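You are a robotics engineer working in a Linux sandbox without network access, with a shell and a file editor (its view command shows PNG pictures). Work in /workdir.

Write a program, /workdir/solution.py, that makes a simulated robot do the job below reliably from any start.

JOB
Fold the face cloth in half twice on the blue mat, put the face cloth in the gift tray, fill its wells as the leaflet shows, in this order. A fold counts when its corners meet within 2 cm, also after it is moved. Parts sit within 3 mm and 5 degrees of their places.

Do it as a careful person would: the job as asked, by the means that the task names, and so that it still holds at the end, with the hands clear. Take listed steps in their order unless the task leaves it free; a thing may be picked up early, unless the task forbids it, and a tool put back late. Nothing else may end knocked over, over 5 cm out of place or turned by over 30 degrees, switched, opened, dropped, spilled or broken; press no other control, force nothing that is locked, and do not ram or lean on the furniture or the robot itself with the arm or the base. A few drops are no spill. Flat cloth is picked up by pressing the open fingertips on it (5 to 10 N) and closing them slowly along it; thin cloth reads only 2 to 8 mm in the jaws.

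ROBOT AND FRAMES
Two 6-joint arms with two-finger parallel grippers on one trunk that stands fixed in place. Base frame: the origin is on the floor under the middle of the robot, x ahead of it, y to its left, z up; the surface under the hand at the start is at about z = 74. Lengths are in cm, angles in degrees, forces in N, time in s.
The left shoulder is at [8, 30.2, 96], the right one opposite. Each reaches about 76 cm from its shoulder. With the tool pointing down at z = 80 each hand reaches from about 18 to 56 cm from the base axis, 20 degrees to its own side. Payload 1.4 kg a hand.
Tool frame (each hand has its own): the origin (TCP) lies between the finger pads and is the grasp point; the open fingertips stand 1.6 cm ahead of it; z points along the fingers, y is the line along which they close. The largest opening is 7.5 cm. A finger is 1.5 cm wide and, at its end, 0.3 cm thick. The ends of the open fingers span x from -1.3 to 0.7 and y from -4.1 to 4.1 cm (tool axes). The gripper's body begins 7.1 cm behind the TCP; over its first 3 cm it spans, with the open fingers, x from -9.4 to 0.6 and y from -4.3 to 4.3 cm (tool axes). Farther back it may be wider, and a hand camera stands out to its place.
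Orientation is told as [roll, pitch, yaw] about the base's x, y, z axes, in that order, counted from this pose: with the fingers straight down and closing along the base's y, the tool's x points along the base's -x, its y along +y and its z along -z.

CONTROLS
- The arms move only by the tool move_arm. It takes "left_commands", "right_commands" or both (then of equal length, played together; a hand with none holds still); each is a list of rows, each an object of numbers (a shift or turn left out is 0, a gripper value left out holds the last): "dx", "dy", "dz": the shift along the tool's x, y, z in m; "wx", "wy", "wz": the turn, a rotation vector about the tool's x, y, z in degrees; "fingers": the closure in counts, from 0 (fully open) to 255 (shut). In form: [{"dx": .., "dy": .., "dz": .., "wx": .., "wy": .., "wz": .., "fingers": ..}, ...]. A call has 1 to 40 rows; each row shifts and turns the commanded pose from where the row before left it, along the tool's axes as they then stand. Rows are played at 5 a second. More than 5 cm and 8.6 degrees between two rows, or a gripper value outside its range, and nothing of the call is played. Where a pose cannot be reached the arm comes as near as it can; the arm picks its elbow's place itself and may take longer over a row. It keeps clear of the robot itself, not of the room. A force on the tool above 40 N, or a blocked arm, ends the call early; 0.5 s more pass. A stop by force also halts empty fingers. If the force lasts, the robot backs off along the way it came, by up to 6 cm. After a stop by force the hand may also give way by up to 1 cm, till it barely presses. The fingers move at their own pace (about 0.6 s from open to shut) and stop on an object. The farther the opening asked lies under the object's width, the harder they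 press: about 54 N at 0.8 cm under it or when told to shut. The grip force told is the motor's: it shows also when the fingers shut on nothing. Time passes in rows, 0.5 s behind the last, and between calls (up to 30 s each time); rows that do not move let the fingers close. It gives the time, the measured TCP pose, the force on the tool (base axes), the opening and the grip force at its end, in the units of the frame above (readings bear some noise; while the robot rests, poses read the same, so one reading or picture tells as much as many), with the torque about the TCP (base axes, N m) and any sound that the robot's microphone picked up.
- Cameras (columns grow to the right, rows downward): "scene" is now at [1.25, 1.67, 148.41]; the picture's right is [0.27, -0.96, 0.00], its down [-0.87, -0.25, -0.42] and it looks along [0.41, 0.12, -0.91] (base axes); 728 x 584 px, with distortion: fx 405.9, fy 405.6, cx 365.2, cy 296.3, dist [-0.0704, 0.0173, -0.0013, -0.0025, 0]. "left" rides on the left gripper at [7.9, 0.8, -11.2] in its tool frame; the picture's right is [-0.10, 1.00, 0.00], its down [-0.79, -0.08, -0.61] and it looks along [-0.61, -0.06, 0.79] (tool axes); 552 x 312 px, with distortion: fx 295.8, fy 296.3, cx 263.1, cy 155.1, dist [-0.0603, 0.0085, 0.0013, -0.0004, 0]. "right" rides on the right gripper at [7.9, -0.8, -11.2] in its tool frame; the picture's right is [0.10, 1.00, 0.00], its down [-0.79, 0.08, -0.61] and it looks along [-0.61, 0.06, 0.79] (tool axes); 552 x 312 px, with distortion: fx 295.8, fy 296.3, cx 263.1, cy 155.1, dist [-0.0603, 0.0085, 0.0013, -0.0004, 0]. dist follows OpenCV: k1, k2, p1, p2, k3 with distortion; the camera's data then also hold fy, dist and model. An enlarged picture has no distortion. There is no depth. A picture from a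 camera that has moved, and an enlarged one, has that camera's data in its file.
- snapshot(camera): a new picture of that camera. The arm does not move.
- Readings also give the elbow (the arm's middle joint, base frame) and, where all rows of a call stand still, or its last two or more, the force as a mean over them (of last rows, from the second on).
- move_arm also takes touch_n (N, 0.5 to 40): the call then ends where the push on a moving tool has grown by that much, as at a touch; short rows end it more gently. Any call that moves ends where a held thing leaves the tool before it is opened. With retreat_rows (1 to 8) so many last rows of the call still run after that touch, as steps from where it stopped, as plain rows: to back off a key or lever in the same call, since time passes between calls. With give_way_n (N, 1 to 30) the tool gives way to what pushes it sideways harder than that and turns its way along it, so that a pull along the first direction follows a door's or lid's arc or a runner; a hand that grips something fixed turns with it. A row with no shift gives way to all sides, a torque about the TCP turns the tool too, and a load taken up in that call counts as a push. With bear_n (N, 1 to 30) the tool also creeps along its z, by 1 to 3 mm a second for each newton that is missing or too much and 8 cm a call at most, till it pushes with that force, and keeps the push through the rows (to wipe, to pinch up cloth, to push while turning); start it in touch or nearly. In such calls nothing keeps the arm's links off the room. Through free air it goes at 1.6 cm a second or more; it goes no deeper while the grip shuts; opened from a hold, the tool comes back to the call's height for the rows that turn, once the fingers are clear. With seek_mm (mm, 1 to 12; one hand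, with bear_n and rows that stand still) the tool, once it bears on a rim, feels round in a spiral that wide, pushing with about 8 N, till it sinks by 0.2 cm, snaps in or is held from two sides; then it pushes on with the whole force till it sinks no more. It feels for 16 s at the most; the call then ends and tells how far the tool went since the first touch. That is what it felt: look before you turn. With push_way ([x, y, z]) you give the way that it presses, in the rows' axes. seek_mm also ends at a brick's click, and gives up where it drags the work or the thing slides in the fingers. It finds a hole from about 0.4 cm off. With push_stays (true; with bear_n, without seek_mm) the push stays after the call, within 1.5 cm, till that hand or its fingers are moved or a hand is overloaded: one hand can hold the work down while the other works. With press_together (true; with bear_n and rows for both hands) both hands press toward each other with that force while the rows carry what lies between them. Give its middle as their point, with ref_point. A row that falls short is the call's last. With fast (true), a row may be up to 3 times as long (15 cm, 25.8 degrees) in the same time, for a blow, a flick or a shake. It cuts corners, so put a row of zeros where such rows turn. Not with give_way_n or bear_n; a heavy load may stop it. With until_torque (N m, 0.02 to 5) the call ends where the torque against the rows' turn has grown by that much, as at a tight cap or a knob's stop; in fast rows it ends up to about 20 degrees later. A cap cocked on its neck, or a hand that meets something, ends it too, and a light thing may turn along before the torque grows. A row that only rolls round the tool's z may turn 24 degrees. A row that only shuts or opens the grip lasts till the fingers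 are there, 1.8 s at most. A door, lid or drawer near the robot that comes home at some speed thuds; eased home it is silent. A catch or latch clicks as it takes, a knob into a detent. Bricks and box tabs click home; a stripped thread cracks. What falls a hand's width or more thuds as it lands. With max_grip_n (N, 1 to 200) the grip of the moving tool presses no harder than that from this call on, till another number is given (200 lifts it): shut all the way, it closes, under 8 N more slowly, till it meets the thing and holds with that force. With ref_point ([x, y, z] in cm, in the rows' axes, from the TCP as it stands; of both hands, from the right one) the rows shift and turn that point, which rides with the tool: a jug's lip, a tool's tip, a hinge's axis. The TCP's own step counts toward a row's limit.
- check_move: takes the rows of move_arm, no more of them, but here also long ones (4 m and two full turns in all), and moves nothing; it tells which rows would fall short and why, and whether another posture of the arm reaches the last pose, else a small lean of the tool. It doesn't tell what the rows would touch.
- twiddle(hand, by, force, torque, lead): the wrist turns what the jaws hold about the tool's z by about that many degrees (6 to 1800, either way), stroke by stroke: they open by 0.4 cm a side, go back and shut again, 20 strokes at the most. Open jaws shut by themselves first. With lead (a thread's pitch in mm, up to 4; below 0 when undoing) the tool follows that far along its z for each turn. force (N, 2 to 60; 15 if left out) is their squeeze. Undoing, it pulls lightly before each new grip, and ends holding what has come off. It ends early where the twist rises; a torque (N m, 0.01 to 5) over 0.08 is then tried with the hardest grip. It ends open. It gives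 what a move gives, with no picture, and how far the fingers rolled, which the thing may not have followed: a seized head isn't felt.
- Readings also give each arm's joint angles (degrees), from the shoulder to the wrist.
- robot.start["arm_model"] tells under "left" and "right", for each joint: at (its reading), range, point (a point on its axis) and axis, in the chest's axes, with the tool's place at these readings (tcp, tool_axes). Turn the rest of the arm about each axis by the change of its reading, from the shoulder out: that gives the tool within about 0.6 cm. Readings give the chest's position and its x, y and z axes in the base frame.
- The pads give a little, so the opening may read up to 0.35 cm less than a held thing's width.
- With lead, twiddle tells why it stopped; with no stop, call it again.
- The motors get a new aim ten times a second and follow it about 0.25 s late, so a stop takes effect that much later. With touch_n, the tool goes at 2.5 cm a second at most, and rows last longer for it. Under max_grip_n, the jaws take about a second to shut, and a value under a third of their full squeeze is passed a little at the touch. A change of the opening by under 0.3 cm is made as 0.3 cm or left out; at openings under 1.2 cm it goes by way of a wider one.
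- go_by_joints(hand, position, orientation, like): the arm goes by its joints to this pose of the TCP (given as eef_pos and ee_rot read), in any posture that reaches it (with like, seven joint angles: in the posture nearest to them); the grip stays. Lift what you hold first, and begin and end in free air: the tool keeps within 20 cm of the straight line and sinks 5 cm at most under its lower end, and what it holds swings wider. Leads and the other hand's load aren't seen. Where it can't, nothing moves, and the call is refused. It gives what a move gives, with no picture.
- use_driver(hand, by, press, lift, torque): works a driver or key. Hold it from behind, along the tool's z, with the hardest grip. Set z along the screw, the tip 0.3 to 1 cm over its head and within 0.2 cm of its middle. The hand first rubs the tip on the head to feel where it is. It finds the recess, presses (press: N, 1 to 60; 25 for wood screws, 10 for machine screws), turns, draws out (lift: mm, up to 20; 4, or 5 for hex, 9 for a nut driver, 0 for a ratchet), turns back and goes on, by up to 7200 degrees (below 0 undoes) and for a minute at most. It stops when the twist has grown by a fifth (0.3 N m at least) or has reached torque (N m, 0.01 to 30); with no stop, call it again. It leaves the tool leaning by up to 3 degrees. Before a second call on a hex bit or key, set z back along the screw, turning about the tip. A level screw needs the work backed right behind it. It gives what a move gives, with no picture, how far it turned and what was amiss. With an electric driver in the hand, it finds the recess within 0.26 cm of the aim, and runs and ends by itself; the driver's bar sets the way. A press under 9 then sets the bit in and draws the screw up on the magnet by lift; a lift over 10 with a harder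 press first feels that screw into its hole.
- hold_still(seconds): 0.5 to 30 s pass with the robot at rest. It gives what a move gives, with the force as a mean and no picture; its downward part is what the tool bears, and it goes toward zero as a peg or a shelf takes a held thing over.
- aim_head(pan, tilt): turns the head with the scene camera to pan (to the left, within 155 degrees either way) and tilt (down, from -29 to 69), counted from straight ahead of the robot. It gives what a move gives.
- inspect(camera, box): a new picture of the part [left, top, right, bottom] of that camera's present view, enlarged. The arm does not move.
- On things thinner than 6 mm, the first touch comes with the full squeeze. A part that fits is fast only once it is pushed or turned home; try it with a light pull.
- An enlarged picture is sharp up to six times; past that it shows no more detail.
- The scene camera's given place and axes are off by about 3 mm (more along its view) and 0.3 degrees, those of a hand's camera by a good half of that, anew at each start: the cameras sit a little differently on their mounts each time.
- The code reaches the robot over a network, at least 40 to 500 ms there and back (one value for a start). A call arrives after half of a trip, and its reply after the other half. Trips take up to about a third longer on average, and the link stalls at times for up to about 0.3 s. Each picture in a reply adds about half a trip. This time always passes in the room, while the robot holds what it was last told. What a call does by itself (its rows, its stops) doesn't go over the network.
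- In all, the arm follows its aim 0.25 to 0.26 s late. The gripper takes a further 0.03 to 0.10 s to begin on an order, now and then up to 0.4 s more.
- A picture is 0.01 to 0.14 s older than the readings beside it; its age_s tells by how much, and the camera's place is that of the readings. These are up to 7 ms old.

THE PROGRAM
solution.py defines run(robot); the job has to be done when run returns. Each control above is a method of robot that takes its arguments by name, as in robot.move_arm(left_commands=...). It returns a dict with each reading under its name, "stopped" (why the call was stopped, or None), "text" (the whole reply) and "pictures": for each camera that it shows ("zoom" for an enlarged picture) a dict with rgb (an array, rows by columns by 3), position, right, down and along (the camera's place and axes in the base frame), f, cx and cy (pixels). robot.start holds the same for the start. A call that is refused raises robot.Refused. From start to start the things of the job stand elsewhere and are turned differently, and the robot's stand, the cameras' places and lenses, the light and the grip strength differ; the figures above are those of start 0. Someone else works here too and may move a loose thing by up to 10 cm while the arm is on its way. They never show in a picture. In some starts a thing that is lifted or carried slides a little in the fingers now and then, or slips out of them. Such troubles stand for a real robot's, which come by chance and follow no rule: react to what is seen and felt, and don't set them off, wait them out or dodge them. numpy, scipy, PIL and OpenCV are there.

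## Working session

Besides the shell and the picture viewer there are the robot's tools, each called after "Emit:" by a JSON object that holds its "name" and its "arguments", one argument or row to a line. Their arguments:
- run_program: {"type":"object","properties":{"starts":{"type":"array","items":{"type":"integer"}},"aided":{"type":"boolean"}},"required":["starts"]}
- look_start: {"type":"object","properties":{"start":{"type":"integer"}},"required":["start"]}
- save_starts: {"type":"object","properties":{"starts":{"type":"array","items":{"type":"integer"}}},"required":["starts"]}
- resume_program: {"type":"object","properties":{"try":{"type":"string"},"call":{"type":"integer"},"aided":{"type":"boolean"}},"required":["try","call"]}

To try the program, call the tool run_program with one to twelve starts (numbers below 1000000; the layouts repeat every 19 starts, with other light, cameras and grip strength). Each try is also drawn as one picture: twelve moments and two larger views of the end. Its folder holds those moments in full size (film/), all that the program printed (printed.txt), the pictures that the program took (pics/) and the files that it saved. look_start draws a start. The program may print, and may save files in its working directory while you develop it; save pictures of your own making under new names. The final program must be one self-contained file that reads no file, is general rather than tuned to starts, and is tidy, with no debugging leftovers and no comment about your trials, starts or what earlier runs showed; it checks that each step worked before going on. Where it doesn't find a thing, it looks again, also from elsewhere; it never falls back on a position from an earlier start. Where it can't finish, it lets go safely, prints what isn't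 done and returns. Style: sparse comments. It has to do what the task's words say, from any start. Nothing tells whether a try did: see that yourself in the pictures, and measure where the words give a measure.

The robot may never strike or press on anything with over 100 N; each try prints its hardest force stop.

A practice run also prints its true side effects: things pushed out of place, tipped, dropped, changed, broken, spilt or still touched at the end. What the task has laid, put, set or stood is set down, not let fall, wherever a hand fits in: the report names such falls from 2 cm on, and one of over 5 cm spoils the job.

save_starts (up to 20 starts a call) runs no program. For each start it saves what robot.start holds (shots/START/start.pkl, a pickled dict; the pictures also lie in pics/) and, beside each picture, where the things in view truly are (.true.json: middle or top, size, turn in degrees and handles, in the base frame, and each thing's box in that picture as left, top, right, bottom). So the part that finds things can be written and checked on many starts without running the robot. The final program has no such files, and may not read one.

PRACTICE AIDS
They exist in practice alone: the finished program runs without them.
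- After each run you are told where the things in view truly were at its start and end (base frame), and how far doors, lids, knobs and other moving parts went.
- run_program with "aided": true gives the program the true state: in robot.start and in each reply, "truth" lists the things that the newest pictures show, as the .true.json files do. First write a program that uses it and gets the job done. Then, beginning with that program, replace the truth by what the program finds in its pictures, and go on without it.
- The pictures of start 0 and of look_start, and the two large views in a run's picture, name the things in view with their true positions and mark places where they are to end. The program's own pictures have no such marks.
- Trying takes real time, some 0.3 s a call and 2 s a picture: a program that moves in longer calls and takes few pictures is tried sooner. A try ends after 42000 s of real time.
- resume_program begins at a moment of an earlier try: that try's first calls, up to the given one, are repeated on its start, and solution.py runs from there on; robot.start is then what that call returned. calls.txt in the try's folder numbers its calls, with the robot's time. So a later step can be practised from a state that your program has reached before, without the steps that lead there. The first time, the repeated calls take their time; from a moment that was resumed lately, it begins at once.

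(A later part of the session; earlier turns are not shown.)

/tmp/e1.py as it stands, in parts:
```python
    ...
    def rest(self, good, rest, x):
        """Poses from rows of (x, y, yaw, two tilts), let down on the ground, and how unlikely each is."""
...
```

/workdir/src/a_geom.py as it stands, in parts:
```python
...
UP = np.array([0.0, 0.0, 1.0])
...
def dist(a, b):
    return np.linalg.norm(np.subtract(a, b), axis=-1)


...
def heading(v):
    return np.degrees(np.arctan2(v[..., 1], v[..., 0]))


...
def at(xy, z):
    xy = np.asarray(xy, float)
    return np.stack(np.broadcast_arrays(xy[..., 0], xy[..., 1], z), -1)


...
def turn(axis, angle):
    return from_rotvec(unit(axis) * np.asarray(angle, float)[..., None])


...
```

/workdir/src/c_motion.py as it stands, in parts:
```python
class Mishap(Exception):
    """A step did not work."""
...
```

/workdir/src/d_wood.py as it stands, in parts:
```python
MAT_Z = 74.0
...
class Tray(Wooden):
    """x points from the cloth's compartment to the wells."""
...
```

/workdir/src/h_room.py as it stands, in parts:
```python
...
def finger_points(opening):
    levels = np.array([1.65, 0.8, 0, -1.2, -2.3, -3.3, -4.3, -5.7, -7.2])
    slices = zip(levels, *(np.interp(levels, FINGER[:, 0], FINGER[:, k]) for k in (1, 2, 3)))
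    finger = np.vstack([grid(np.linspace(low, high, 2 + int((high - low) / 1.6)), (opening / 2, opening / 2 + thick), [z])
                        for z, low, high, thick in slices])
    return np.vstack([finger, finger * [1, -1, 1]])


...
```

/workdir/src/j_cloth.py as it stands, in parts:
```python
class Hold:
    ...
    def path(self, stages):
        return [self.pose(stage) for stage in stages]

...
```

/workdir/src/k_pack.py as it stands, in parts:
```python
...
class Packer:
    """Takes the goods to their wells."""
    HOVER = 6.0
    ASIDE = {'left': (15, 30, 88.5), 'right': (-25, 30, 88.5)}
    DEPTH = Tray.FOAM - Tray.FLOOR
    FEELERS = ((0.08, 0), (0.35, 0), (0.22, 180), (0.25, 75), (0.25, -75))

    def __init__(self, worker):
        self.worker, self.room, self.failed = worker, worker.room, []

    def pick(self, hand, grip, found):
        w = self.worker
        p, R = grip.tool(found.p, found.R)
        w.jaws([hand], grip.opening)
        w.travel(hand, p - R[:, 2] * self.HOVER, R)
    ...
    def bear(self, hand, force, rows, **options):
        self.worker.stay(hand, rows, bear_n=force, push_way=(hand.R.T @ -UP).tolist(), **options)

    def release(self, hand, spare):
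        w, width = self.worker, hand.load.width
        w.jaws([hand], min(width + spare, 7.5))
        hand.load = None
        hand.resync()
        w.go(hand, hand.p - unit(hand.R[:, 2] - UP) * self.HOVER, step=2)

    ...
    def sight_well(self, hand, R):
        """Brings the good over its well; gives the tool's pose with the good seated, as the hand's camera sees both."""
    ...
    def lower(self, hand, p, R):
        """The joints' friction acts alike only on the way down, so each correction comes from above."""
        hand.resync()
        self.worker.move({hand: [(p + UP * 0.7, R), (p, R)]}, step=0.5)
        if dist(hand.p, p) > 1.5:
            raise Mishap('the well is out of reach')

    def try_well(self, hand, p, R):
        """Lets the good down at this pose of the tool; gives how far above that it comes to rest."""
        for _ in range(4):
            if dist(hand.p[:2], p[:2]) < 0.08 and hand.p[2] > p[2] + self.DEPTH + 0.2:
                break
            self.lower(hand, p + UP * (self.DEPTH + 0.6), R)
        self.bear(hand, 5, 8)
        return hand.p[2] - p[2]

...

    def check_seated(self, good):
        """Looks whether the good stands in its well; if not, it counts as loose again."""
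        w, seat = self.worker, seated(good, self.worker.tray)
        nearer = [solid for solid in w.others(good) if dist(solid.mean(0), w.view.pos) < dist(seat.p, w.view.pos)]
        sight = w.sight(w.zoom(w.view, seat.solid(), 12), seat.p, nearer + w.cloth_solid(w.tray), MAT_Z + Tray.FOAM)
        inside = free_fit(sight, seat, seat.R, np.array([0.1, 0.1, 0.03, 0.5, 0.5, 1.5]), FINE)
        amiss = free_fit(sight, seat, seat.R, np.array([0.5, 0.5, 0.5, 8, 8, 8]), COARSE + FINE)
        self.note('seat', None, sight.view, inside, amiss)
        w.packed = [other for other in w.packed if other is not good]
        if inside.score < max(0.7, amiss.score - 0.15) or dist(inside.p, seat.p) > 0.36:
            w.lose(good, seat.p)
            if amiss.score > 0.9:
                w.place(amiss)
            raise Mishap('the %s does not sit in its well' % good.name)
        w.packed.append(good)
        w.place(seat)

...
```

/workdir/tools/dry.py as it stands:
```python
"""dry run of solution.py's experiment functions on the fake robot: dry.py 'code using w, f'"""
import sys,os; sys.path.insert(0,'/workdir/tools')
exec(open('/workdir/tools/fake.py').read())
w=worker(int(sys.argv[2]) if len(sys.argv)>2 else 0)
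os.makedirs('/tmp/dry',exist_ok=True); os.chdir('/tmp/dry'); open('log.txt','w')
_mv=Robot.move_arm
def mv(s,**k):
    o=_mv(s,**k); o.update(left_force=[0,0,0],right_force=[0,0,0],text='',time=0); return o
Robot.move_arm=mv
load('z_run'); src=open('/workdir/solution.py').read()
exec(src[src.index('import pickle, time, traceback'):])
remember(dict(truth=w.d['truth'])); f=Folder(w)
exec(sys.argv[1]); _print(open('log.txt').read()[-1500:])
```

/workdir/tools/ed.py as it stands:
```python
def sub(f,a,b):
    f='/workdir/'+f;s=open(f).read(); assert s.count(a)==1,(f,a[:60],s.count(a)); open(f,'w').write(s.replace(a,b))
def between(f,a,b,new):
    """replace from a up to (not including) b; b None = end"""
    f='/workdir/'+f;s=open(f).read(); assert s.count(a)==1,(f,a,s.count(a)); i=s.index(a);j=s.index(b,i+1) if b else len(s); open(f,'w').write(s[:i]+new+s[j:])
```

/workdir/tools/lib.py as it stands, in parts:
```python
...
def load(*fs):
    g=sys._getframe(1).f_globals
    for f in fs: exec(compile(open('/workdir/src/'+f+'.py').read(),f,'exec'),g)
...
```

```bash
cd /workdir && cat exp/log.py exp/glog.py exp/full.py; cat tools/full.sh tools/keep.sh tools/build.sh; cat tools/dry1.txt
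```

```text
import pickle, time, traceback
np.set_printoptions(precision=1, suppress=True, linewidth=200)
TRAYS = {0: [43.5, -9.1], 1: [34.8, -13.6], 2: [33.3, 1.6], 3: [38.1, -16.0], 4: [35.0, -18.1], 5: [38.8, -7.8], 6: [37.2, -21.2], 7: [36.2, -16.1], 8: [38.7, -21.5], 9: [35.4, -2.5], 10: [47.1, -3.0], 11: [32.5, -17.3], 12: [42.7, 0.9], 13: [35.2, -19.8], 14: [35.6, -18.7], 15: [36.8, -6.4], 16: [33.3, -14.8], 17: [33.2, -5.3], 18: [35.6, -12.1]}
ARM_MODEL = {'left': {'at': [-7.2, 15.17, 0.0, 92.04, 72.65, 90.25, -7.48], 'range': [[-148.0, 173.0], [-88.0, 118.0], [0.0, 0.0], [2.0, 175.0], [-88.0, 88.0], [2.0, 178.0], [-118.0, 118.0]], 'point': [[6.0, 30.0, -4.09], [7.98, 30.25, 0.0], [7.98, 30.25, 0.0], [14.84, 31.11, 25.48], [39.82, 34.27, 23.96], [43.76, 34.77, 16.57], [39.85, 34.29, 13.03]], 'axis': [[0.0, 0.0, -1.0], [-0.1253, 0.9921, 0.0], [0.0, 0.0, 0.0], [-0.1253, 0.9921, 0.0], [-0.1253, 0.9921, 0.0], [0.9921, 0.1253, 0.0025], [-0.0019, -0.0046, 1.0]], 'slides': [False, False, False, False, False, False, False], 'tcp': [35.47, 34.37, -0.08], 'tool_axes': [[-1.0, 0.0049, -0.0019], [0.0049, 1.0, 0.0046], [0.0019, 0.0046, -1.0]]}, 'right': {'at': [49.86, 28.6, 0.0, 73.27, 77.72, 89.64, 49.62], 'range': [[-148.0, 173.0], [-88.0, 118.0], [0.0, 0.0], [2.0, 175.0], [-88.0, 88.0], [2.0, 178.0], [-118.0, 118.0]], 'point': [[6.0, -30.0, -4.09], [7.29, -28.47, 0.0], [7.29, -28.47, 0.0], [15.43, -18.81, 23.18], [31.68, 0.46, 24.01], [34.27, 3.52, 16.64], [31.72, 0.54, 13.08]], 'axis': [[0.0, 0.0, 1.0], [-0.7645, 0.6446, 0.0], [0.0, 0.0, 0.0], [-0.7645, 0.6446, 0.0], [-0.7645, 0.6446, 0.0], [-0.6446, -0.7645, -0.0072], [-0.0001, 0.0096, -1.0]], 'slides': [False, False, False, False, False, False, False], 'tcp': [27.32, 0.64, -0.01], 'tool_axes': [[-1.0, -0.0042, 0.0001],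 [-0.0042, 0.9999, 0.0096], [-0.0001, 0.0096, -1.0]]}}
T0, STATE, LOG = time.time(), {'time': 0, 'truth': {}}, []


def log(*a):
    with open('log.txt', 'a') as f:
        print('%4.0f/%4.0f' % (STATE['time'], time.time() - T0), *a, file=f)


def remember(reply):
    STATE['time'], STATE['reply'] = reply.get('time', STATE['time']), reply
    for t in reply.get('truth', []):
        if 'centre' in t:
            STATE['truth'][t['name']] = dict(t, time=STATE['time'])


def cloth():
    t = STATE['truth'].get('face cloth')
    return '' if not t else str(t['own_corners']).replace(', ', ',') + ' o%.2f t%.1f' % (t['lies_open'], t['top_z']) + ' (old)' * (t['time'] < STATE['time'] - 1)


def mismatch():
    t = STATE['truth'].get('face cloth')
    if not t:
        return ''
    c = np.array(t['own_corners'])[:, :2]
    return ' '.join('%d%d:%.1f' % (i, j, dist(c[i], c[j])) for i, j in ((0, 3), (1, 2), (0, 1), (2, 3), (0, 2), (1, 3)) if dist(c[i], c[j]) < 12)


_note, _play = Body.note, Body.play


def note(self, reply):
    remember(reply)
    return _note(self, reply)


def play(self, rows, may_stop=False, **options):
    try:
        return _play(self, rows, may_stop, **options)
    finally:
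        r = STATE['reply']
        log('  ', '%dr' % max(map(len, rows.values())), *(k for k in options if k != 'push_way'), r['stopped'] or '',
            *('%s%s e%s Fz%.0f o%.2f' % (h.name[0], h.p, (10 * (h.p - h.aim[0])).round().astype(int), r[h.name + '_force'][2], h.opening) for h in rows),
            cloth() if STATE.get('cloth') else '')
        if r['stopped'] or any('out of reach' in k for k in r):
            log('TEXT', r['text'].replace('\n', ' | ')[:900])


Body.note, Body.play = note, play


def traced(cls, *names):
    for name in names:
        def wrapper(self, *a, _f=getattr(cls, name), _n=name, **k):
            log('>', _n)
            out = _f(self, *a, **k)
            if out is not None:
                log('<', _n, str(out).replace('\n', '')[:200])
            return out
        setattr(cls, name, wrapper)


def layout(robot):
    remember(robot.start)
    robot.start.setdefault('arm_model', ARM_MODEL)
    t = STATE['truth'].get('gift tray')
    return min(TRAYS, key=lambda n: dist(TRAYS[n], t['centre'][:2])) if t else -1


def rel(ahead):
    c = np.array(STATE['truth']['face cloth']['own_corners'])[:, :2]
    M = np.array([way(ahead), way(ahead + 90)])[:, :2]
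    pairs = [(i, j) for i in range(4) for j in range(i) if dist(c[i], c[j]) < 12]
    return ' '.join('%d-%d(%.1f %.1f)' % (i, j, *(M @ (c[i] - c[j]))) for i, j in pairs if i + j != 2 and i + j != 4) + ' max %.1f' % max([dist(c[i], c[j]) for i, j in pairs] or [99])

NAMES = dict(tin='balm tin', fizzer='bath fizzer', bottle='bath oil bottle', brush='nail brush', soap='lilac soap')
TRUE_WELL = {k: v.mean(0) for k, v in Tray.WELLS.items()}


def true_good(name):
    t, tr = STATE['truth'].get(NAMES[name]), STATE['truth'].get('gift tray')
    if not t:
        return ''
    c = np.array(t['centre'], float)
    loc = (c - tr['centre']) @ turn(UP, tr['yaw'] + 90)
    off = loc[:2] - TRUE_WELL[name]
    return '%s t%s y%s' % (c, t['tilt'], t['yaw']) + (' WELL%s' % (10 * off).round().astype(int)) * int(abs(off).max() < 3) + ' (old)' * (t['time'] < STATE['time'] - 1)


def note_good(self, what, hand, view, seen, before):
    if what == 'seat':
        seat = seated(seen.good, self.worker.tray)
        log('    seat', seen.good.name, 'in %.2f (%.1f) free %.2f d%s t%.0f' % (seen.score, 10 * dist(seen.p, seat.p), before.score, (10 * (before.p - seat.p)).round().astype(int), tilt_of(before.R)), true_good(seen.good.name))
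        hand = self.worker.left
    else:
        log('   ', what, 'd%s r%s s%.2f' % ((10 * (seen.p - before.p) @ (hand.R if what == 'feel' else np.eye(3))).round().astype(int),
            (to_rotvec(seen.R @ before.R.T) @ hand.R).round().astype(int), seen.score), true_good(seen.good.name))
    im, g = view.rgb.copy(), seen.good
    eye = (view.pos - seen.p) @ seen.R
    a, b = (((eye - g.points) * n).sum(-1) > 0 for n in (g.one, g.other))
    for q in view.project(g.points[np.where(g.smooth, a ^ b, a | b)] @ seen.R.T + seen.p):
        cv2.circle(im, tuple(np.round(q * 8).astype(int)), 8, (255, 0, 0), -1, cv2.LINE_AA, 3)
    STATE['n'] = STATE.get('n', 0) + 1
    if what != 'well':
        cv2.imwrite('g%03d_%s_%s.png' % (STATE['n'], what, g.name), im[..., ::-1])
        pickle.dump(dict(view=view.__dict__, p=hand.p, R=hand.R, o=hand.opening, mat=self.worker.mat, name=g.name, before=(before.p, before.R),
                         seen=(seen.p, seen.R), truth=STATE['truth'], tray=self.worker.tray.pose), open('g%03d_%s.pkl' % (STATE['n'], what), 'wb'))


Packer.note = note_good
_plan = Planner.plan


def plan(self, found):
    STATE['good'] = found.good.name
    out = _plan(self, found)
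    log('PLAN', found.good.name, found.p, 'tilt %.0f s%.2f' % (tilt_of(found.R), found.score), true_good(found.good.name), '->', out[0].name, 'yaw %.0f lean %d w%.1f fit %.1f' % (out[1].yaw, out[1].lean, out[1].width, self.best[1]), out[2])
    return out


Planner.plan = plan
_print = print


def print(*a, **k):
    if not k:
        log('PRINT', *a)
    _print(*a, **k)

_cloth = cloth
cloth = lambda: true_good(STATE['good']) if STATE.get('good') else _cloth()
_pc = place_camera


def place_camera(*a):
    out = _pc(*a)
    log('    tray', out and 'x%s sd%s' % (out[0], (10 * np.sqrt(np.diag(out[1]))).round(1)))
    return out

traced(Folder, 'pinch', 'plan_drag', 'laid_corners', 'quad', 'corner_leads', 'unmoved', 'plan_spread', 'back_off')
traced(Worker, 'tray_moved')
traced(Packer, 'try_well', 'back_off')
_fw = fit_wooden


def fit_wooden(view, thing, reaches, hidden=None):
    out = _fw(view, thing, reaches, hidden)
    if reaches[0] == 10:
        log('    wood', type(thing).__name__, thing.pose, '%.2f' % out)
    return out


def dump(w, f):
    pickle.dump({'%.1f' % STATE['time']: ([h.fault.tolist() for h in w.hands], f.ahead, f.side)}, open('state.pkl', 'ab'))


def after(cls, name, then):
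    def wrapper(self, *a, _f=getattr(cls, name), **k):
        STATE['good'] = a[0].name if name == 'pack' else STATE.get('good')
        out = _f(self, *a, **k)
        then(self, *a)
        return out
    setattr(cls, name, wrapper)


def cloth_step(name):
    def then(f):
        f.worker.snap()
        dump(f.worker, f)
        if 'face cloth' in STATE['truth']:
            log('==', name, cloth(), f.side, rel(f.ahead))
    after(Folder, name, then)


for _n in ('fold_once', 'fold_twice', 'to_tray'):
    cloth_step(_n)
after(Packer, 'pack', lambda k, g: log('==', g.name, true_good(g.name)))
after(Worker, 'get_ready', lambda w: (log('== ready', *[(len(h.looks), h.fault[:6]) for h in w.hands], *['%s %.2f' % (n, f.score) for n, f in w.found.items()]), STATE.update(cloth=1)))
_sighted = Folder.sighted


def sighted(self, hold, height):
    out = _sighted(self, hold, height)
    log('    sighted', hold.hand.name, 'none' if out is hold else '%.2f' % ((out.edge - hold.edge) @ -way(hold.inward)), hold.edge, '%.0f' % hold.inward, 'lean', hold.lean)
    return out


Folder.sighted = sighted
_onto = Folder.onto_end


def onto_end(self, hold, corner):
    out = _onto(self, hold, corner)
    log('    onto_end %.2f' % ((out.edge - hold.edge) @ way(hold.inward)))
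    return out


Folder.onto_end = onto_end
traced(Folder, 'put_back')
_bear = Packer.bear


def bear(self, hand, force, rows, **k):
    g = hand.load.good
    if force == 5 and NAMES[g.name] in STATE['truth']:
        t, tr = STATE['truth'][NAMES[g.name]], STATE['truth']['gift tray']
        off = np.array(t['centre']) - tr['centre'] - turn(UP, tr['yaw'] + 90) @ at(TRUE_WELL[g.name], 0)
        log('    AIM', g.name, hand.name, 'lean', hand.load.lean, 'w', hand.load.width, (10 * off @ turn(UP, heading(-hand.R[:, 0]))).round()[:2])
    return _bear(self, hand, force, rows, **k)


Packer.bear = bear
_run = run


def run(robot):
    log('layout', layout(robot))
    try:
        _run(robot)
    except Exception as e:
        log(traceback.format_exc())
        print(repr(e))
    robot.aim_head(pan=0, tilt=58)
    t = STATE['truth'].get('gift tray')
    if t:
        w = Body(robot)
        w.zoom(w.snap(), np.array(t['centre']) + grid((-17, 17), (-17, 17), [0]))
        log('== end', *[n + ' ' + true_good(n).split('WELL')[-1] for n in NAMES], _cloth(), rel(0))
#!/bin/bash
# whole program + logging -> solution.py
cd /workdir; cat src/*.py exp/log.py exp/glog.py exp/full.py "$@" > solution.py; python3 -m py_compile solution.py && wc -l solution.py; python3 -m pyflakes solution.py 2>/dev/null | head
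#!/bin/bash
# keep.sh RUN: copy logs and pkls
cd /workdir; for d in runs/$1_start*; do n=${d##*start}; mkdir -p data/r$1_$n; cp $d/log.txt $d/*.pkl data/r$1_$n/ 2>/dev/null; done
#!/bin/bash
# usage: build.sh files...   (concatenate into solution.py)
cd /workdir; cat "$@" > solution.py; python3 -m py_compile solution.py && wc -l solution.py
Folder.END.least=Folder.STACK.least=0
Worker.tray_moved=lambda s,h=():False
Folder.unmoved=lambda s:True
w.snap=lambda h=None:asview(w.d['scene'],View)
L=[]
def lc(s,o,a):
    L[:]=[o+way(a+90*k)[:2]*14 for k in (-1,1)];return np.array(L)
Folder.laid_corners=lc
it=iter([np.array([1.,2.]),np.array([0.,0.]),np.array([1.,1.])])
Folder.corner_leads=lambda s,c:next(it)
f.fold_once();_print('fold1',w.robot.calls,w.robot.rows,f.side,f.ahead,L)
o=way(f.ahead)[:2]
Folder.quad=lambda s,n,l:np.array([L[0],L[0]+15*o,L[1]+15*o,L[1]])
it2=iter([np.array([.5,.5]),np.array([.6,.5])]*19)
_es=Folder.edge_seen
def es(s,*a):
    _es(s,*a);return next(it2)
Folder.edge_seen=es
f.fold_twice();_print('fold2',w.robot.calls,w.robot.rows)
m=np.mean(L,0);a,b=(L[0],m) if f.side>0 else (m,L[1])
Folder.quad=lambda s,n,l:np.array([a,a+15*o,b+15*o,b])
Folder.check_in_tray=lambda s:None
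f.to_tray();_print('tray',w.robot.calls,w.robot.rows)
```

```bash
cd /workdir && cat src/h_room.py; cat tools/ed.py; grep -n "FINGERTIP\|FOAM\|FLOOR" src/*.py | head -30
```

```text
FINGERTIP = np.array([-0.1, 0.0, 1.6])
STAND = at(rectangle((20, 42), (-3.5, 0)), 89.5)
CAMERA = np.array([7.9, 0.0, -11.2])
# Along a finger: z, the least and the greatest x, and the thickness.
FINGER = np.array([[-7.2, -9.0, 0.7, 2.6], [-4.3, -7.0, 0.7, 2.6], [-1.2, -2.6, 0.5, 0.8], [1.65, -0.6, 0.35, 0.35]])


def finger_solids(opening):
    """The two fingers and the gripper's body in tool axes, each as the corners of a convex solid."""
    finger = np.vstack([grid((low, high), (opening / 2, opening / 2 + thick), [z]) for z, low, high, thick in FINGER])
    return [finger, finger * [1, -1, 1], grid((-9.4, 0.8), (-4.4, 4.4), (-6.3, -8.0))]


def finger_points(opening):
    levels = np.array([1.65, 0.8, 0, -1.2, -2.3, -3.3, -4.3, -5.7, -7.2])
    slices = zip(levels, *(np.interp(levels, FINGER[:, 0], FINGER[:, k]) for k in (1, 2, 3)))
    finger = np.vstack([grid(np.linspace(low, high, 2 + int((high - low) / 1.6)), (opening / 2, opening / 2 + thick), [z])
                        for z, low, high, thick in slices])
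    return np.vstack([finger, finger * [1, -1, 1]])


def hand_balls():
    """The rest of the hand as rows of x, y, z and radius."""
    body = grid(np.linspace(-8.2, -0.6, 5), np.linspace(-3.1, 3.1, 4), [-8.3], [1.6])
    return np.vstack([body, [[-4.4, 0, -12.5, 5.0], [-4.4, 0, -16.6, 4.5], [4.0, 0, -12.5, 2.0], [8.0, 0, -11.8, 2.4]]])


def outline_round(points):
    flat = np.asarray(points, np.float32)[:, :2].copy()
    return cv2.approxPolyDP(cv2.convexHull(flat), 0.08, True)[:, 0].astype(float)


class Room:
    """What stands on and round the table, as upright prisms."""
    BALLS = hand_balls()

    def __init__(self):
        self.prisms = {}
        self.put('stand', [STAND])

    def put(self, name, solids):
        self.prisms[name] = [(outline_round(solid), solid[:, 2].max()) for solid in solids]

    def gap(self, points, radii=0.0, but=(), far=4.0):
        """How far, up to far, each set of points or balls is from the nearest thing."""
        gaps, radii = np.full(points.shape[:-1], far), np.broadcast_to(radii, points.shape[:-1])
        for name, prisms in self.prisms.items():
            for outline, top in prisms if name not in but else ():
                reach = (radii + far)[..., None]
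                near = ((points < at(outline.max(0), top) + reach) & (points > at(outline.min(0), 0) - reach)).all(-1)
                apart = np.maximum(outside_by(outline, points[near]), points[near][:, 2] - top) - radii[near]
                gaps[near] = np.minimum(gaps[near], apart)
        return gaps.min(-1)

    def clearance(self, hand, p, R, opening, but=(), load=None):
        """The gap between the arm, with the tool at each of these poses, and the things."""
        def placed(points):
            return points @ R.swapaxes(-1, -2) + p[..., None, :]
        _, _, elbow, knuckle, _, _ = hand.kin.chain(p, R)[1]
        arm = np.stack([knuckle, 0.75 * knuckle + 0.25 * elbow, 0.5 * (knuckle + elbow)], -2)
        balls = np.concatenate([placed(self.BALLS[:, :3]), arm], -2)
        radii = np.r_[self.BALLS[:, 3], 5.0, 4.5, 4.5]
        fingers = finger_points(opening)
        gaps = [self.gap(balls, radii, but) - 0.4, self.gap(placed(fingers), 0.0, but),
                (balls[..., 2] - radii).min(-1) - MAT_Z - 0.4, placed(fingers[fingers[:, 2] < -3])[..., 2].min(-1) - MAT_Z]
        return np.min(gaps + ([] if load is None else [self.gap(placed(load), 0.0, but), placed(load)[..., 2].min(-1) - MAT_Z]), 0)

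    def ease(self, hand, p, R, opening, but=(), load=None):
        """The lesser of that gap and the room left in the joints, at six degrees to the cm."""
        ease = np.atleast_1d(hand.margin(p, R) / 6)
        p, R, fit = p.reshape(-1, 3), R.reshape(-1, 3, 3), ease.reshape(-1)
        reached = np.nonzero(fit > 0)[0]
        for some in np.array_split(reached, 1 + len(reached) // 500) if len(reached) else ():
            fit[some] = np.minimum(fit[some], self.clearance(hand, p[some], R[some], opening, but, load))
        return fit.reshape(ease.shape)
def sub(f,a,b):
    f='/workdir/'+f;s=open(f).read(); assert s.count(a)==1,(f,a[:60],s.count(a)); open(f,'w').write(s.replace(a,b))
def between(f,a,b,new):
    """replace from a up to (not including) b; b None = end"""
    f='/workdir/'+f;s=open(f).read(); assert s.count(a)==1,(f,a,s.count(a)); i=s.index(a);j=s.index(b,i+1) if b else len(s); open(f,'w').write(s[:i]+new+s[j:])
src/d_wood.py:76:    FLOOR, FOAM = 0.52, 1.68
src/d_wood.py:77:    COMPARTMENT = np.array([-6.5, 0.0, FLOOR])
src/d_wood.py:84:        return self.world(at(self.WELLS[name].mean(0), self.FLOOR))
src/d_wood.py:88:        parts = [at(wall, self.HEIGHT) for wall in walls] + [at(self.INLAY, self.FOAM), at(self.OUTLINE, self.FLOOR)]
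src/d_wood.py:103:        depth = depth_in(self.INLAY, brim, self.FOAM)
src/d_wood.py:108:            floor, rim = at(p, self.FLOOR), at(p, self.FOAM)
src/d_wood.py:109:            clear, depth = depth_in(self.INLAY, rim, self.HEIGHT) > 0.15, depth_in(well, rim, self.FLOOR)
src/d_wood.py:110:            add(floor, n, WOOD, (depth_in(well, floor, self.FOAM) > 0.03) & (depth_in(self.INLAY, floor, self.HEIGHT) > 0.15))
src/f_goods.py:213:        compartment = tray.HEIGHT + 0.4 if cloth_packed else tray.FLOOR
src/f_goods.py:214:        parts = [(board, board.OUTLINE, board.HEIGHT), (tray, tray.OUTLINE, tray.HEIGHT), (tray, tray.INLAY, tray.FOAM),
src/f_goods.py:217:        for thing, outline, height in parts + [(tray, well, tray.FLOOR) for well in tray.WELLS.values()]:
src/h_room.py:3:FINGERTIP = np.array([-0.1, 0.0, 1.6])
src/j_cloth.py:15:        p = self.edge + way(self.inward) * stage[0] + UP * stage[1] - R @ FINGERTIP
src/j_cloth.py:264:        return hold.moved(tray.world(Tray.COMPARTMENT) - turn(UP, inward) @ at(middle, 0), inward, MAT_Z + Tray.FLOOR)
src/j_cloth.py:439:        outline = self.outline(area, CLOTH_TOP + Tray.FLOOR + np.array([0, 2.4]), True)
src/k_pack.py:139:    DEPTH = Tray.FOAM - Tray.FLOOR
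src/k_pack.py:259:        sight = w.sight(w.zoom(w.view, seat.solid(), 12), seat.p, nearer + w.cloth_solid(w.tray), MAT_Z + Tray.FOAM)
```

```bash
cd /workdir && cat src/f_goods.py; cat tools/t72.py; python3 tools/t72.py 2>&1 | tail -60
```

```text
COARSE, FINE = (0.35, 0.3), (0.2, 0.15, 0.12, 0.1, 0.08, 0.06, 0.06, 0.05)


class Good:
    """A thing to be packed: its edges and the colours of its skin, about its middle, with z up."""

    def __init__(self, name, size, handle, cue, rests):
        self.name, self.size, self.handle, self.cue = name, np.array(size, float), handle, cue
        self.round = size[0] == size[1]
        self.rests = [from_rotvec(r) for r in rests]
        self.edges, self.skin = [], []

    def rim(self, radius, z, below, above):
        """A ring between two faces, each given by the slope of its normal."""
        for a in np.linspace(0, 360, int(14 * radius), endpoint=False):
            normals = [way(a) * np.cos(np.radians(s)) + UP * np.sin(np.radians(s)) for s in (below, above)]
            self.edges.append((way(a) * radius + UP * z, way(a + 90), *normals, np.zeros(3)))

    def barrel(self, radius, low, high, colours):
        for a in range(0, 360, 15):
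            for z in np.linspace(low, high, int((high - low) / 0.6) + 2)[1:-1]:
                self.edges.append((way(a) * radius + UP * z, UP, way(a - 7.5), way(a + 7.5), np.ones(3)))
                if a % 30 == 0:
                    self.skin.append((way(a) * radius + UP * z, way(a), colours))

    def disc(self, radius, z, colours):
        for p in np.vstack([circle(0.8 * radius, n=12), circle(0.4 * radius, n=6)]):
            self.skin.append((at(p, z), UP * np.sign(z), colours))

    def line(self, a, b, one, other):
        a, b = np.array(a, float), np.array(b, float)
        n = int(dist(a, b) / 0.5)
        self.edges += [(a + (b - a) * (i + 0.5) / n, unit(b - a), one, other, np.zeros(3)) for i in range(n)]

    def block(self, half, lift, colours):
        axes, half = np.eye(3), np.array(half, float)
        for i in range(3):
            u, v, w = (axes[(i + k) % 3] for k in range(3))
            for s in (-1, 1):
                for t in (-1, 1):
                    mid = (s * v + t * w) * half + UP * lift
                    self.line(mid - u * (half - 0.2), mid + u * (half - 0.2), s * v, t * w)
                for a in np.linspace(-1, 1, int(half @ v / 0.45) + 1):
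                    for b in np.linspace(-1, 1, int(half @ w / 0.45) + 1):
                        p = s * u * half + (a * v + b * w) * (half - 0.4) + UP * lift
                        self.skin.append((p, s * u, colours(p, s * u)))

    def done(self):
        self.points, self.tangents, self.one, self.other, smooth = np.array(self.edges, np.float32).swapaxes(0, 1)
        self.smooth = smooth[:, 0] > 0
        self.spots, self.normals = (np.array([s[k] for s in self.skin], np.float32) for k in (0, 1))
        self.paints = {c: np.array([s[2] == c for s in self.skin]) for c in {s[2] for s in self.skin} if c}
        self.hull = np.vstack([self.points[~self.smooth], self.spots])
        self.corners = self.hull[np.unique((self.hull @ grid(*[(-1, -0.4, 0, 0.4, 1)] * 3).T).argmax(0))]
        return self

    def extent(self, direction):
        """Its size along one of its own axes, or across a round one."""
        return self.size[np.argmax(np.abs(direction))]

    def odds(self, rest):
        """What counts against its lying this way up; the brush's bare back looks like much else."""
        return 0.06 * (rest[2, 2] < 0.9) + 0.15 * (rest[2, 2] < -0.9 and not self.round)

    def levelled(self, R):
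        """The nearest axes with which it lies still on a level top."""
        up = R[:, np.argmax(abs(R[2]))]
        if self.round:
            up = R[:, 2] if abs(R[2, 2]) > 0.7 else unit(UP - R[:, 2] * R[2, 2])
        up = up * np.sign(up[2])
        return turn(np.cross(up, UP), np.degrees(np.arccos(min(up[2], 1)))) @ R


def make_goods():
    """The goods, in the leaflet's order."""
    upright, on_side, over = (0, 0, 0), (90, 0, 0), (180, 0, 0)
    tin = Good('tin', (4.6, 4.6, 2.8), 0.85, 'white cream', (upright, on_side, over))
    tin.rim(2.21, 1.37, 0, 90), tin.rim(2.18, -1.37, -90, 0)
    tin.barrel(2.21, -1.4, 1.4, ''), tin.disc(2.1, 1.4, 'white cream'), tin.disc(2.1, -1.4, '')

    fizzer = Good('fizzer', (3.8, 3.8, 3.2), 0.65, 'cyan', (upright, on_side))
    fizzer.rim(1.83, 1.11, 0, 80), fizzer.rim(1.84, -1.54, -90, 0)
    fizzer.barrel(1.85, -1.6, 1.2, 'cyan'), fizzer.disc(1.6, 1.45, 'cyan white'), fizzer.disc(1.7, -1.6, 'cyan white')

    bottle = Good('bottle', (3.2, 3.2, 7.6), 0.0, 'amber', (upright, on_side))
    bottle.rim(1.56, -3.75, -90, 0), bottle.rim(1.56, 1.12, 0, 25), bottle.rim(0.96, 3.77, 0, 90), bottle.rim(0.96, 2.28, 0, 0)
    bottle.barrel(1.57, -3.8, 1.2, 'amber cream'), bottle.barrel(0.94, 2.3, 3.8, 'black')
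    bottle.disc(0.95, 3.8, 'black'), bottle.disc(1.5, -3.8, 'amber')
    bottle.skin += [(way(a) * 1.45 + UP * z, way(a) + 0.4 * UP, 'amber') for a in range(0, 360, 20) for z in (0.8, 1.3)]

    soap = Good('soap', (6.4, 2.4, 4.6), 0.8, 'purple', (upright, on_side, (0, 90, 0)))
    soap.block((3.14, 1.14, 2.22), 0, lambda p, n: 'cream white' if abs(p[0]) < 1.7 else 'purple')
    for x in (-1.77, 1.77):
        for s in (-1, 1):
            soap.line((x, s * 1.2, -2.2), (x, s * 1.2, 2.2), [0, s, 0], [0, s, 0])
            soap.line((x, -1.1, s * 2.3), (x, 1.1, s * 2.3), s * UP, s * UP)

    brush = Good('brush', (7.2, 2.6, 3.5), 0.3, 'bristles', (upright, on_side, over))
    brush.block((3.5, 1.25, 1.06), -0.58, lambda p, n: '' if n[2] > 0 else 'brown wood')
    brush.skin += [((0.745 * i, 0.72 * j, 1.75), UP, 'tips') for i in range(-4, 5) for j in (-1, 0, 1)]
    brush.skin += [((0.75 * i, 0.6 * j, 1.2), unit([0, j, 0.3]), 'bristles') for i in range(-4, 5) for j in (-1, 1)]
    return [g.done() for g in (tin, fizzer, bottle, brush, soap)]


class Sight:
    """A picture made ready for matching the goods; nothing shows below the floor."""

    def __init__(self, view, mat, near, hidden=None, floor=0.0, sharpest=22.0):
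        scale = view.f[0] / dist(view.pos, near)
        self.view = view.scaled(min(1.0, sharpest / scale))
        self.scale = min(scale, sharpest)
        self.open = np.ones((self.view.h, self.view.w), np.float32)
        if hidden is not None:
            self.open -= cv2.resize(hidden, (self.view.w, self.view.h), interpolation=cv2.INTER_NEAREST)
        self.open[[0, -1]] = self.open[:, [0, -1]] = 0
        self.floor = floor
        self.maps = colour_shares(self.view, mat)
        light = cv2.GaussianBlur(np.log(self.view.rgb.astype(np.float32) + 25), (0, 0), 0.9)
        gy, gx = np.gradient(light, axis=(0, 1))
        power = (gx * gx + gy * gy).sum(-1) + 0.035 ** 2
        self.maps['slant'] = np.dstack([(gx * gx - gy * gy).sum(-1) / power, 2 * (gx * gy).sum(-1) / power])
        grey = light.mean(-1)
        spots = self.soften(grey, 0.1) - self.soften(grey, 0.35)
        dots = self.soften(grey, 0.14) - self.soften(grey, 0.3)
        dots /= np.maximum(ndi.maximum_filter(dots, 1 + 2 * int(0.25 * self.scale)), 0.06)
        self.maps['tips'] = (dots * abs(dots)).clip(-0.5) * np.minimum(1, self.get('white cream', 0) + 0.3)
        self.maps['bristles'] = np.clip(self.soften(np.minimum(abs(spots), 0.15), 0.4) / 0.1, 0, 1) ** 2

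    def soften(self, image, blur):
        return cv2.GaussianBlur(image, (0, 0), max(0.3, blur * self.scale))

    def get(self, names, blur):
        if (names, blur) not in self.maps:
            image = sum(self.maps[n] for n in names.split())
            if names == 'tips':
                image = ndi.maximum_filter(image, 1 + 2 * int(2.2 * blur * self.scale))
            image = self.soften(image, blur)
            self.maps[names, blur] = image * np.hypot(1, 0.75 * blur * self.scale) if names == 'slant' else np.minimum(image, 1)
        return self.maps[names, blur]

    def score(self, good, places, axes, blur):
        """How well the edges and the colours agree, for each of these poses."""
        axes, places = np.asarray(axes, np.float32), np.asarray(places, np.float32)[:, None]
        eye = (self.view.pos.astype(np.float32) - places) @ axes
        back = axes.swapaxes(1, 2)
        a, b = (((eye - good.points) * n).sum(-1) > 0 for n in (good.one, good.other))
        points, spots = good.points @ back + places, good.spots @ back + places
        px = self.view.project(points)
        t = self.view.project(points + 0.1 * good.tangents @ back) - px
        weight = np.where(good.smooth, a ^ b, a | b) * sample(self.open, px) * (points[..., 2] > self.floor)
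        slant = sample(self.get('slant', blur), px)
        agree = -(slant[..., 0] * (t[..., 0] ** 2 - t[..., 1] ** 2) + slant[..., 1] * 2 * t[..., 0] * t[..., 1])
        agree = np.tanh(1.5 * agree / ((t * t).sum(-1) + 0.1))
        edges = (agree * weight).sum(1) / (weight.sum(1) + 3)
        px = self.view.project(spots)
        facing = np.clip(((eye - good.spots) * good.normals).sum(-1) / np.linalg.norm(eye, axis=-1), 0, 0.5)
        facing, total, count = facing * sample(self.open, px) * (spots[..., 2] > self.floor), 0, 0
        for paint, which in good.paints.items():
            seen = facing[:, which].sum(1) + 1.5
            share, shown = (sample(self.get(paint, blur / 2), px[:, which]) * facing[:, which]).sum(1) / seen, 1 - 1.5 / seen
            total, count = total + share, count + shown
            if paint == 'tips':
                edges += 0.8 * (share - 0.5 * shown)
        return edges + 0.6 * (total + 0.05) / (count + 0.2)


def climb(score, x, spread, blurs, count=160):
    """Finds the best x nearby: random trials, drawn ever closer round the best ones."""
    dice, x, spread = np.random.default_rng(0), np.array(x, float), np.array(spread, float)
    shape = np.diag(spread ** 2)
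    for blur in blurs:
        trials = np.vstack([x, dice.multivariate_normal(x, shape, count)])
        best = trials[np.argsort(-score(trials, blur))[:count // 8]]
        weights = np.linspace(1, 0.2, len(best))
        shape = 0.3 * shape + 0.7 * np.cov((best - x).T, aweights=weights) + 0.25 * np.outer(best[0] - x, best[0] - x)
        x = np.average(best, 0, weights)
    return x, float(score(x[None], blurs[-1])[0])


class Found:
    """A good as it was seen."""

    def __init__(self, good, p, R, score=0.0):
        self.good, self.p, self.R, self.score = good, p, R, score

    def solid(self):
        return self.good.hull @ self.R.T + self.p


def seated(good, tray):
    return Found(good, tray.well(good.name) + UP * good.size[2] / 2, turn(UP, tray.pose[2] + 90))


def free_fit(sight, found, axes, spread, blurs):
    """The pose nearby that fits best, shifted along and turned about these axes by about that spread."""
    def poses(x):
        x = x * spread
        return found.p + x[:, :3] @ axes.T, from_rotvec(x[:, 3:] @ axes.T) @ found.R

    def score(x, blur):
        return sight.score(found.good, *poses(x), blur) - 0.01 * (np.sqrt(1 + dot(x, x)) - 1)
    x, value = climb(score, np.zeros(6), np.ones(6), blurs)
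    return Found(found.good, *(a[0] for a in poses(x[None])), value)


class Ground:
    """How high above the mat the things are on which a good may lie."""
    CELL, LOW = 0.1, np.array([0.0, -70.0])

    def __init__(self, board, tray, cloth_packed):
        compartment = tray.HEIGHT + 0.4 if cloth_packed else tray.FLOOR
        parts = [(board, board.OUTLINE, board.HEIGHT), (tray, tray.OUTLINE, tray.HEIGHT), (tray, tray.INLAY, tray.FOAM),
                 (tray, rectangle((9.5, 9.5), tray.COMPARTMENT[:2]), compartment)]
        self.exact = np.zeros((1700, 900), np.float32)
        for thing, outline, height in parts + [(tray, well, tray.FLOOR) for well in tray.WELLS.values()]:
            cv2.fillConvexPoly(self.exact, self.cells(thing.world(at(outline, 0))), height)
        self.least, self.most = cv2.erode(self.exact, np.ones((7, 7))), cv2.dilate(self.exact, np.ones((7, 7)))

    def cells(self, points):
        return np.round((points[..., :2] - self.LOW) / self.CELL).clip(0, [899, 1699]).astype(np.int32)

    def under(self, points, heights):
        cells = self.cells(points)
        return heights[cells[..., 1], cells[..., 0]]

    def rest(self, good, rest, x):
        """Poses from rows of (x, y, yaw, two tilts), let down on the ground, and how unlikely each is."""
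        places, axes, tilt = at(x[:, :2], MAT_Z), from_rotvec(x[:, 2:3] * UP) @ rest, at(x[:, 3:], 0)
        low = self.under(places, self.least)
        uneven = self.under(good.hull @ axes.swapaxes(1, 2) + places[:, None], self.most).max(1) > low
        axes = from_rotvec(tilt * uneven[:, None]) @ axes
        hull = good.hull @ axes.swapaxes(1, 2)
        heights = self.under(hull + places[:, None], self.exact)
        on_low = low - hull[..., 2].min(1)
        on_high = np.where(heights > low[:, None], heights - hull[..., 2], 0).max(1)
        gap = np.minimum(abs(on_low - on_high), np.linalg.norm(tilt, axis=1) / 10 + (on_high > on_low))
        gap *= uneven & (self.under(places, self.most) == low)
        places[:, 2] += np.maximum(on_low, on_high)
        return places, axes, 0.08 * gap + (1e-3 if good.round else 3e-3) * np.linalg.norm(tilt, axis=1)


def settle_fit(sight, good, rest, x, ground, spread, blurs):
    def score(x, blur):
        places, axes, odd = ground.rest(good, rest, x)
        return sight.score(good, places, axes, blur) - odd - good.odds(rest)
    x, value = climb(score, x, spread, blurs)
    places, axes, _ = ground.rest(good, rest, x[None])
    return Found(good, places[0], axes[0], value)


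def refit(sight, found, ground, spread, blurs):
    rest = found.good.levelled(found.R)
    return settle_fit(sight, found.good, rest, np.r_[found.p[:2], 0, to_rotvec(found.R @ rest.T)[:2]], ground, spread, blurs)


def seek_good(sight, good, ground, area):
    """The likeliest pose of a good within that outline."""
    cue = sight.get(good.cue, 0.9) - 0.7 * sight.get(good.cue, 3.0)
    rows, cols = np.nonzero((cue == ndi.maximum_filter(cue, int(3 * sight.scale))) & (cue > 0.03) & (sight.open > 0))
    peaks = sight.view.on_level(np.c_[cols, rows], MAT_Z + 2.8)[np.argsort(-cue[rows, cols])]
    seeds, steps = [], np.arange(-1.8, 1.9, 0.6)
    for peak in peaks[outside_by(area, peaks) < 0][:5]:
        for k, rest in enumerate(good.rests):
            upright = abs(rest[2, 2]) > 0.9
            yaws = [0] if good.round and upright else np.arange(0, 180 if good.name == 'soap' or upright else 360, 15)
            x = grid(peak[0] + steps, peak[1] + steps, yaws, [0], [0])
            value = sight.score(good, *ground.rest(good, rest, x)[:2], 0.3)
            seeds.append((value.max(), k, x[value.argmax()]))
    seeds.sort(key=lambda seed: -seed[0])
    seeds = [seed for seed in seeds if seed[1] == 0][:2] + [seed for seed in seeds if seed[1] > 0][:3]
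    found = [settle_fit(sight, good, good.rests[k], x, ground, (0.4, 0.4, 7, 10, 10), (0.25, 0.2, 0.15, 0.12, 0.08, 0.08))
             for _, k, x in seeds]
    return max(found, key=lambda one: one.score, default=None)
"""insertions: aim error and depth of each try"""
import sys,re
for r in sys.argv[1:]:
    L=open('/workdir/'+r+'/log.txt').read().split('\n');out=[];cur=None
    for k,l in enumerate(L):
        if ' feel d' in l: fs=re.search(r' s(\d\.\d+)',l)[1]
        if ' well d' in l: cur=None
        m=re.search(r'AIM (\w+) (\w)\w+ lean (\S+) w (\S+) \[(.*)\]',l)
        if m:
            h=re.search(r'try_well (\S+)',L[k+2]);e=','.join('%d'%float(x) for x in m[5].split())
            if cur is None: cur=['%s %s%s s%s'%(m[1][:3],m[2],m[3],fs)];out.append(cur)
            cur.append('(%s)%s'%(e,'%.1f'%float(h[1]) if h else '?'))
    print(r[-7:],' | '.join(' '.join(c) for c in out))
```

```bash
cd /workdir && python3 tools/t72.py data/r031_* data/r030_* data/r029_* data/r028_* 2>&1 | cut -c1-520
```

```text
031_133 tin l40 s1.19 (-6,-3)-0.1 | fiz r20 s1.27 (-13,-2)-0.1 | bot l30 s0.81 (2,1)-0.2 | bru r10 s0.93 (1,2)1.2 (4,0)1.2 (-1,1)0.2 | soa l30 s1.23 (3,0)0.1
031_135 tin l10 s1.16 (-2,1)0.3 | fiz l20 s1.21 (-2,1)-0.3 | bot l10 s1.08 (-1,1)0.1 | bru l10 s1.06 (-1,1)0.0 | soa l30 s1.19 (2,0)1.2 (3,2)1.2 (-1,1)0.1
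031_140 tin l40 s0.98 (0,0)-0.1 | fiz r10 s1.31 (0,0)0.2 | bot l30 s0.84 (2,1)0.9 (4,0)1.2 (-2,2)0.0 | bru r10 s1.15 (1,-1)0.1 | soa l30 s1.23 (-1,2)-0.2
031_143 tin l40 s1.11 (-2,1)-0.1 | fiz r30 s1.09 (-2,3)0.4 (0,1)0.4 (-5,1)0.3 | bot l40 s0.85 (1,1)0.9 (3,0)0.9 (-1,-1)0.0 | bru r30 s0.97 (6,3)1.4 (6,2)1.4 (0,3)1.6 (5,3)1.6 (5,1)1.4 | bru r30 s0.90 (6,2)1.6 (8,1)1.6 (3,2)1.5 (6,4)1.6 (8,0)1.6 | bru r30 s0.90 (7,1)1.9 (10,1)1.8 (1,3)1.9 (8,2)1.8 (7,0)1.8 | bru r30 s0.88 (5,1)1.6 (8,1)1.6 (3,2)1.6 (5,4)1.6 (5,-2)1.6 | bru r30 s0.86 (5,1)1.8 (8,0)1.8 (5,2)1.8 (5,2)1.8 (5,0)1.8 | bru r30 s0.88 (7,2)1.6 (9,2)1.6 (4,2)1.6 (5,4)1.7 (6,1)1.6 | bru r30 s0.85 (5,-1)1.5 (6,
031_146 tin r10 s0.97 (-1,0)0.2 | fiz r30 s1.06 (3,2)0.2 | bot r10 s1.14 (1,1)0.0 | bru r10 s0.96 (2,0)1.1 (5,-1)1.1 (-1,0)0.4 (2,2)1.1 (3,-3)1.1 (0,0)0.4 | soa r10 s1.23 (3,1)1.3 (6,1)1.3 (2,2)0.1
031_147 tin r10 s0.98 (-2,-1)0.2 | fiz r10 s1.27 (1,-1)0.2 | bot r10 s1.16 (2,-2)0.1 | bru r10 s0.91 (0,0)0.6 (3,0)1.4 (-2,0)1.3 (2,3)1.3 (0,-3)1.3 (0,-1)0.6 | soa r10 s1.25 (1,-2)0.3
030_114 
030_115 
030_117 
030_120 
030_121 
030_122 
Traceback (most recent call last):
  File "/workdir/tools/t72.py", line 12, in <module>
    cur.append('(%s)%s'%(e,'%.1f'%float(h[1]) if h else '?'))
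                                  ~~~~~^^^^^^
ValueError: could not convert string to float: 'True'
```

```bash
cd /workdir && cat > /tmp/e.py <<'EOF'
import sys; sys.path.insert(0,'/workdir/tools')
from ed import *
sub('src/k_pack.py',"""    FEELERS = ((0.08, 0), (0.35, 0), (0.22, 180), (0.25, 75), (0.25, -75))
""","""    # Where a good is tried, in mm ahead and aside; the hand's camera is least sure along its view.
    FEELERS = ((-1, 0), (-3.5, 0), (1.5, 0), (-2, 2), (-2, -2), (-6, 0), (-4.5, 2), (-4.5, -2), (0.5, 2), (0.5, -2),
               (4, 0), (-7, 2), (-7, -2), (3, 2), (3, -2))
""")
between('src/k_pack.py',"    def try_well(","    def check_seated(",'''    def try_well(self, hand, p, R, rim):
        """Lets the good down at this pose of the tool; gives how far above that it comes to rest."""
        for _ in range(4):
            if dist(hand.p[:2], p[:2]) < 0.08 and hand.p[2] > p[2] + rim + 0.2:
                break
            self.lower(hand, p + UP * (rim + 0.6), R)
        self.bear(hand, 5, 8)
        return hand.p[2] - p[2]

    def insert(self, hand, R):
        """Feels round the well till the good sinks in; the fingertips may then stand on the foam."""
        p, R = self.sight_well(hand, R)
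        tips = (finger_points(hand.opening) @ R.T + p)[:, 2].min()
        sunk, heights = 0.45 + np.clip(MAT_Z + Tray.FOAM - tips, 0, 0.3), [self.DEPTH]
        for shift in at(self.FEELERS, 0) / 10 @ turn(UP, heading(-R[:, 0])).T:
            rim = np.median(heights)
            heights.append(self.try_well(hand, p + shift, R, rim))
            if heights[-1] < max(sunk, rim - 0.85):
                return self.release(hand, 0.8)
        raise Mishap('the %s did not go into its well' % hand.load.good.name)

''')
EOF
python3 /tmp/e.py; cat src/a_geom.py | sed -n 1,70p; grep -n "feel\b\|    feel\|    well" data/r031_147/log.txt | tail -12
```

```text
import copy
from contextlib import suppress
from itertools import product

import cv2
import numpy as np
from scipy import ndimage as ndi
from scipy.optimize import least_squares
from scipy.spatial.transform import Rotation

UP = np.array([0.0, 0.0, 1.0])
DOWN_POSE = np.diag([-1.0, 1.0, -1.0])


def unit(v):
    v = np.asarray(v, float)
    return v / np.maximum(np.linalg.norm(v, axis=-1, keepdims=True), 1e-9)


def dist(a, b):
    return np.linalg.norm(np.subtract(a, b), axis=-1)


def dot(a, b):
    return (a * b).sum(-1)


def wrap(angle, period=360.0):
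    return (angle + period / 2) % period - period / 2


def heading(v):
    return np.degrees(np.arctan2(v[..., 1], v[..., 0]))


def way(angle):
    a = np.radians(angle)
    return np.stack([np.cos(a), np.sin(a), 0 * a], -1)


def at(xy, z):
    xy = np.asarray(xy, float)
    return np.stack(np.broadcast_arrays(xy[..., 0], xy[..., 1], z), -1)


def grid(*ranges):
    """All combinations of these values, one a row."""
    return np.stack(np.meshgrid(*ranges, indexing='ij'), -1).reshape(-1, len(ranges)).astype(float)


def apply(R, v):
    return (R @ np.asarray(v, float)[..., None])[..., 0]


def turn(axis, angle):
    return from_rotvec(unit(axis) * np.asarray(angle, float)[..., None])


def from_rotvec(v):
    v = np.radians(v)
    if v.ndim == 1:
        return cv2.Rodrigues(v)[0]
    return Rotation.from_rotvec(v.reshape(-1, 3)).as_matrix().reshape(v.shape + (3,))


def tilt_of(R):
    return np.degrees(np.arccos(np.clip(R[..., 2, 2], -1, 1)))


def to_rotvec(R):
366: 645/1610     well d[ -2   0 -28] r[0 1 0] s0.00 [ 48.4 -12.1  81.1] t0 y-73.0 WELL[2 0]
396: 683/1691     feel d[2 0 0] r[ 0 -2  0] s1.26 [35.5  9.  77.5] t2 y75.0
439: 750/1835     feel d[ 3  0 -5] r[ 0 -1 -1] s0.95 [ 42.4 -23.3  80.6] t1 y90.0 WELL[ 1 -3]
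441: 750/1835     well d[ -1   5 -46] r[0 1 0] s0.00 [ 42.4 -23.3  80.6] t1 y90.0 WELL[ 1 -3]
443: 753/1842     feel d[-1  0  1] r[0 0 0] s0.91 [ 42.1 -22.9  78.6] t1 y91.0 WELL[-2  1]
445: 753/1842     well d[  2   0 -25] r[0 1 1] s0.00 [ 42.1 -22.9  78.6] t1 y91.0 WELL[-2  1]
507: 831/2034     feel d[0 0 0] r[ 0 -1  0] s1.28 [32.5  9.1 77. ] t90 y-29.0
528: 881/2138     feel d[1 1 0] r[0 1 0] s0.77 [32.7  8.8 77. ] t2 y-28.0
551: 922/2221     feel d[ 0  0 -4] r[0 0 0] s1.24 [ 41.8 -14.3  81.2] t1 y-89.0 WELL[-3 -7]
553: 922/2221     well d[  4   8 -43] r[1 0 1] s0.00 [ 41.8 -14.3  81.2] t1 y-89.0 WELL[-3 -7]
555: 924/2228     feel d[0 0 0] r[0 0 0] s1.25 [ 42.4 -13.4  79.7] t1 y-90.0 WELL[3 2]
557: 924/2228     well d[ -2  -2 -28] r[0 0 0] s0.00 [ 42.4 -13.4  79.7] t1 y-90.0 WELL[3 2]
```

```bash
cd /workdir && cat exp/e14.py; python3 tools/dry.py "$(cat tools/dry1.txt)" 0 2>&1 | tail -8
```

```text
def _knock(self, hold, middle, done):
    w, hand = self.worker, hold.hand
    start, end = (hold.moved(hold.edge + turn(UP, hold.inward) @ at(middle - np.sign(middle) * run, 0), hold.inward, hold.edge[2])
                  for run in (done, done + self.KNOCK))
    w.move({hand: [(*start.pose((0, 5, 0)), 0)]})
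    w.move({hand: start.path([(0, 1.3, 0)])}, step=1.5)
    w.settle([hand], 0.15, 1)
    w.move({hand: end.path([(0, 1.3, 0)] * 2 + [(0, 2.5, 0), (0, 6, 0)])}, step=0.8)


def in_tray(f, tag):
    f.worker.snap()
    t = STATE['truth'].get('gift tray')
    if not t or 'face cloth' not in STATE['truth']:
        return
    c = np.array(STATE['truth']['face cloth']['own_corners'], float)
    mid = np.array(t['centre']) + turn(UP, t['yaw'] + 90) @ Tray.COMPARTMENT
    loc = (c - mid) @ turn(UP, f.ahead)
    log('##', tag, *('%d(%.1f %.1f %.1f)' % (i, *loc[i, :2], c[i, 2] - 74) for i in (1, 2, 3, 0)), rel(f.ahead).split(') ')[-1], 't%.1f' % STATE['truth']['face cloth']['top_z'])


def knock_up(self, hold, middle):
    self.ahead = hold.inward
    in_tray(self, 'laid')
    done = 0.0
    for run in (3.8, 1.0, 1.0):
        self.KNOCK = run
        _knock(self, hold, middle, min(done, 2.8))
        done += run
        in_tray(self, 'knock %.1f' % done)


Folder.knock_up = knock_up


def _run(robot):
    w = Worker(robot)
    f = Folder(w)
    w.get_ready()
    f.fold_and_pack()
Traceback (most recent call last):
  File "/workdir/tools/dry.py", line 11, in <module>
    exec(src[src.index('import pickle, time, traceback'):])
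    ~~~~^^^^^^^^^^^^^^^^^^^^^^^^^^^^^^^^^^^^^^^^^^^^^^^^^^^
  File "<string>", line 144, in <module>
  File "<string>", line 58, in traced
AttributeError: type object 'Folder' has no attribute 'shortfall'
```

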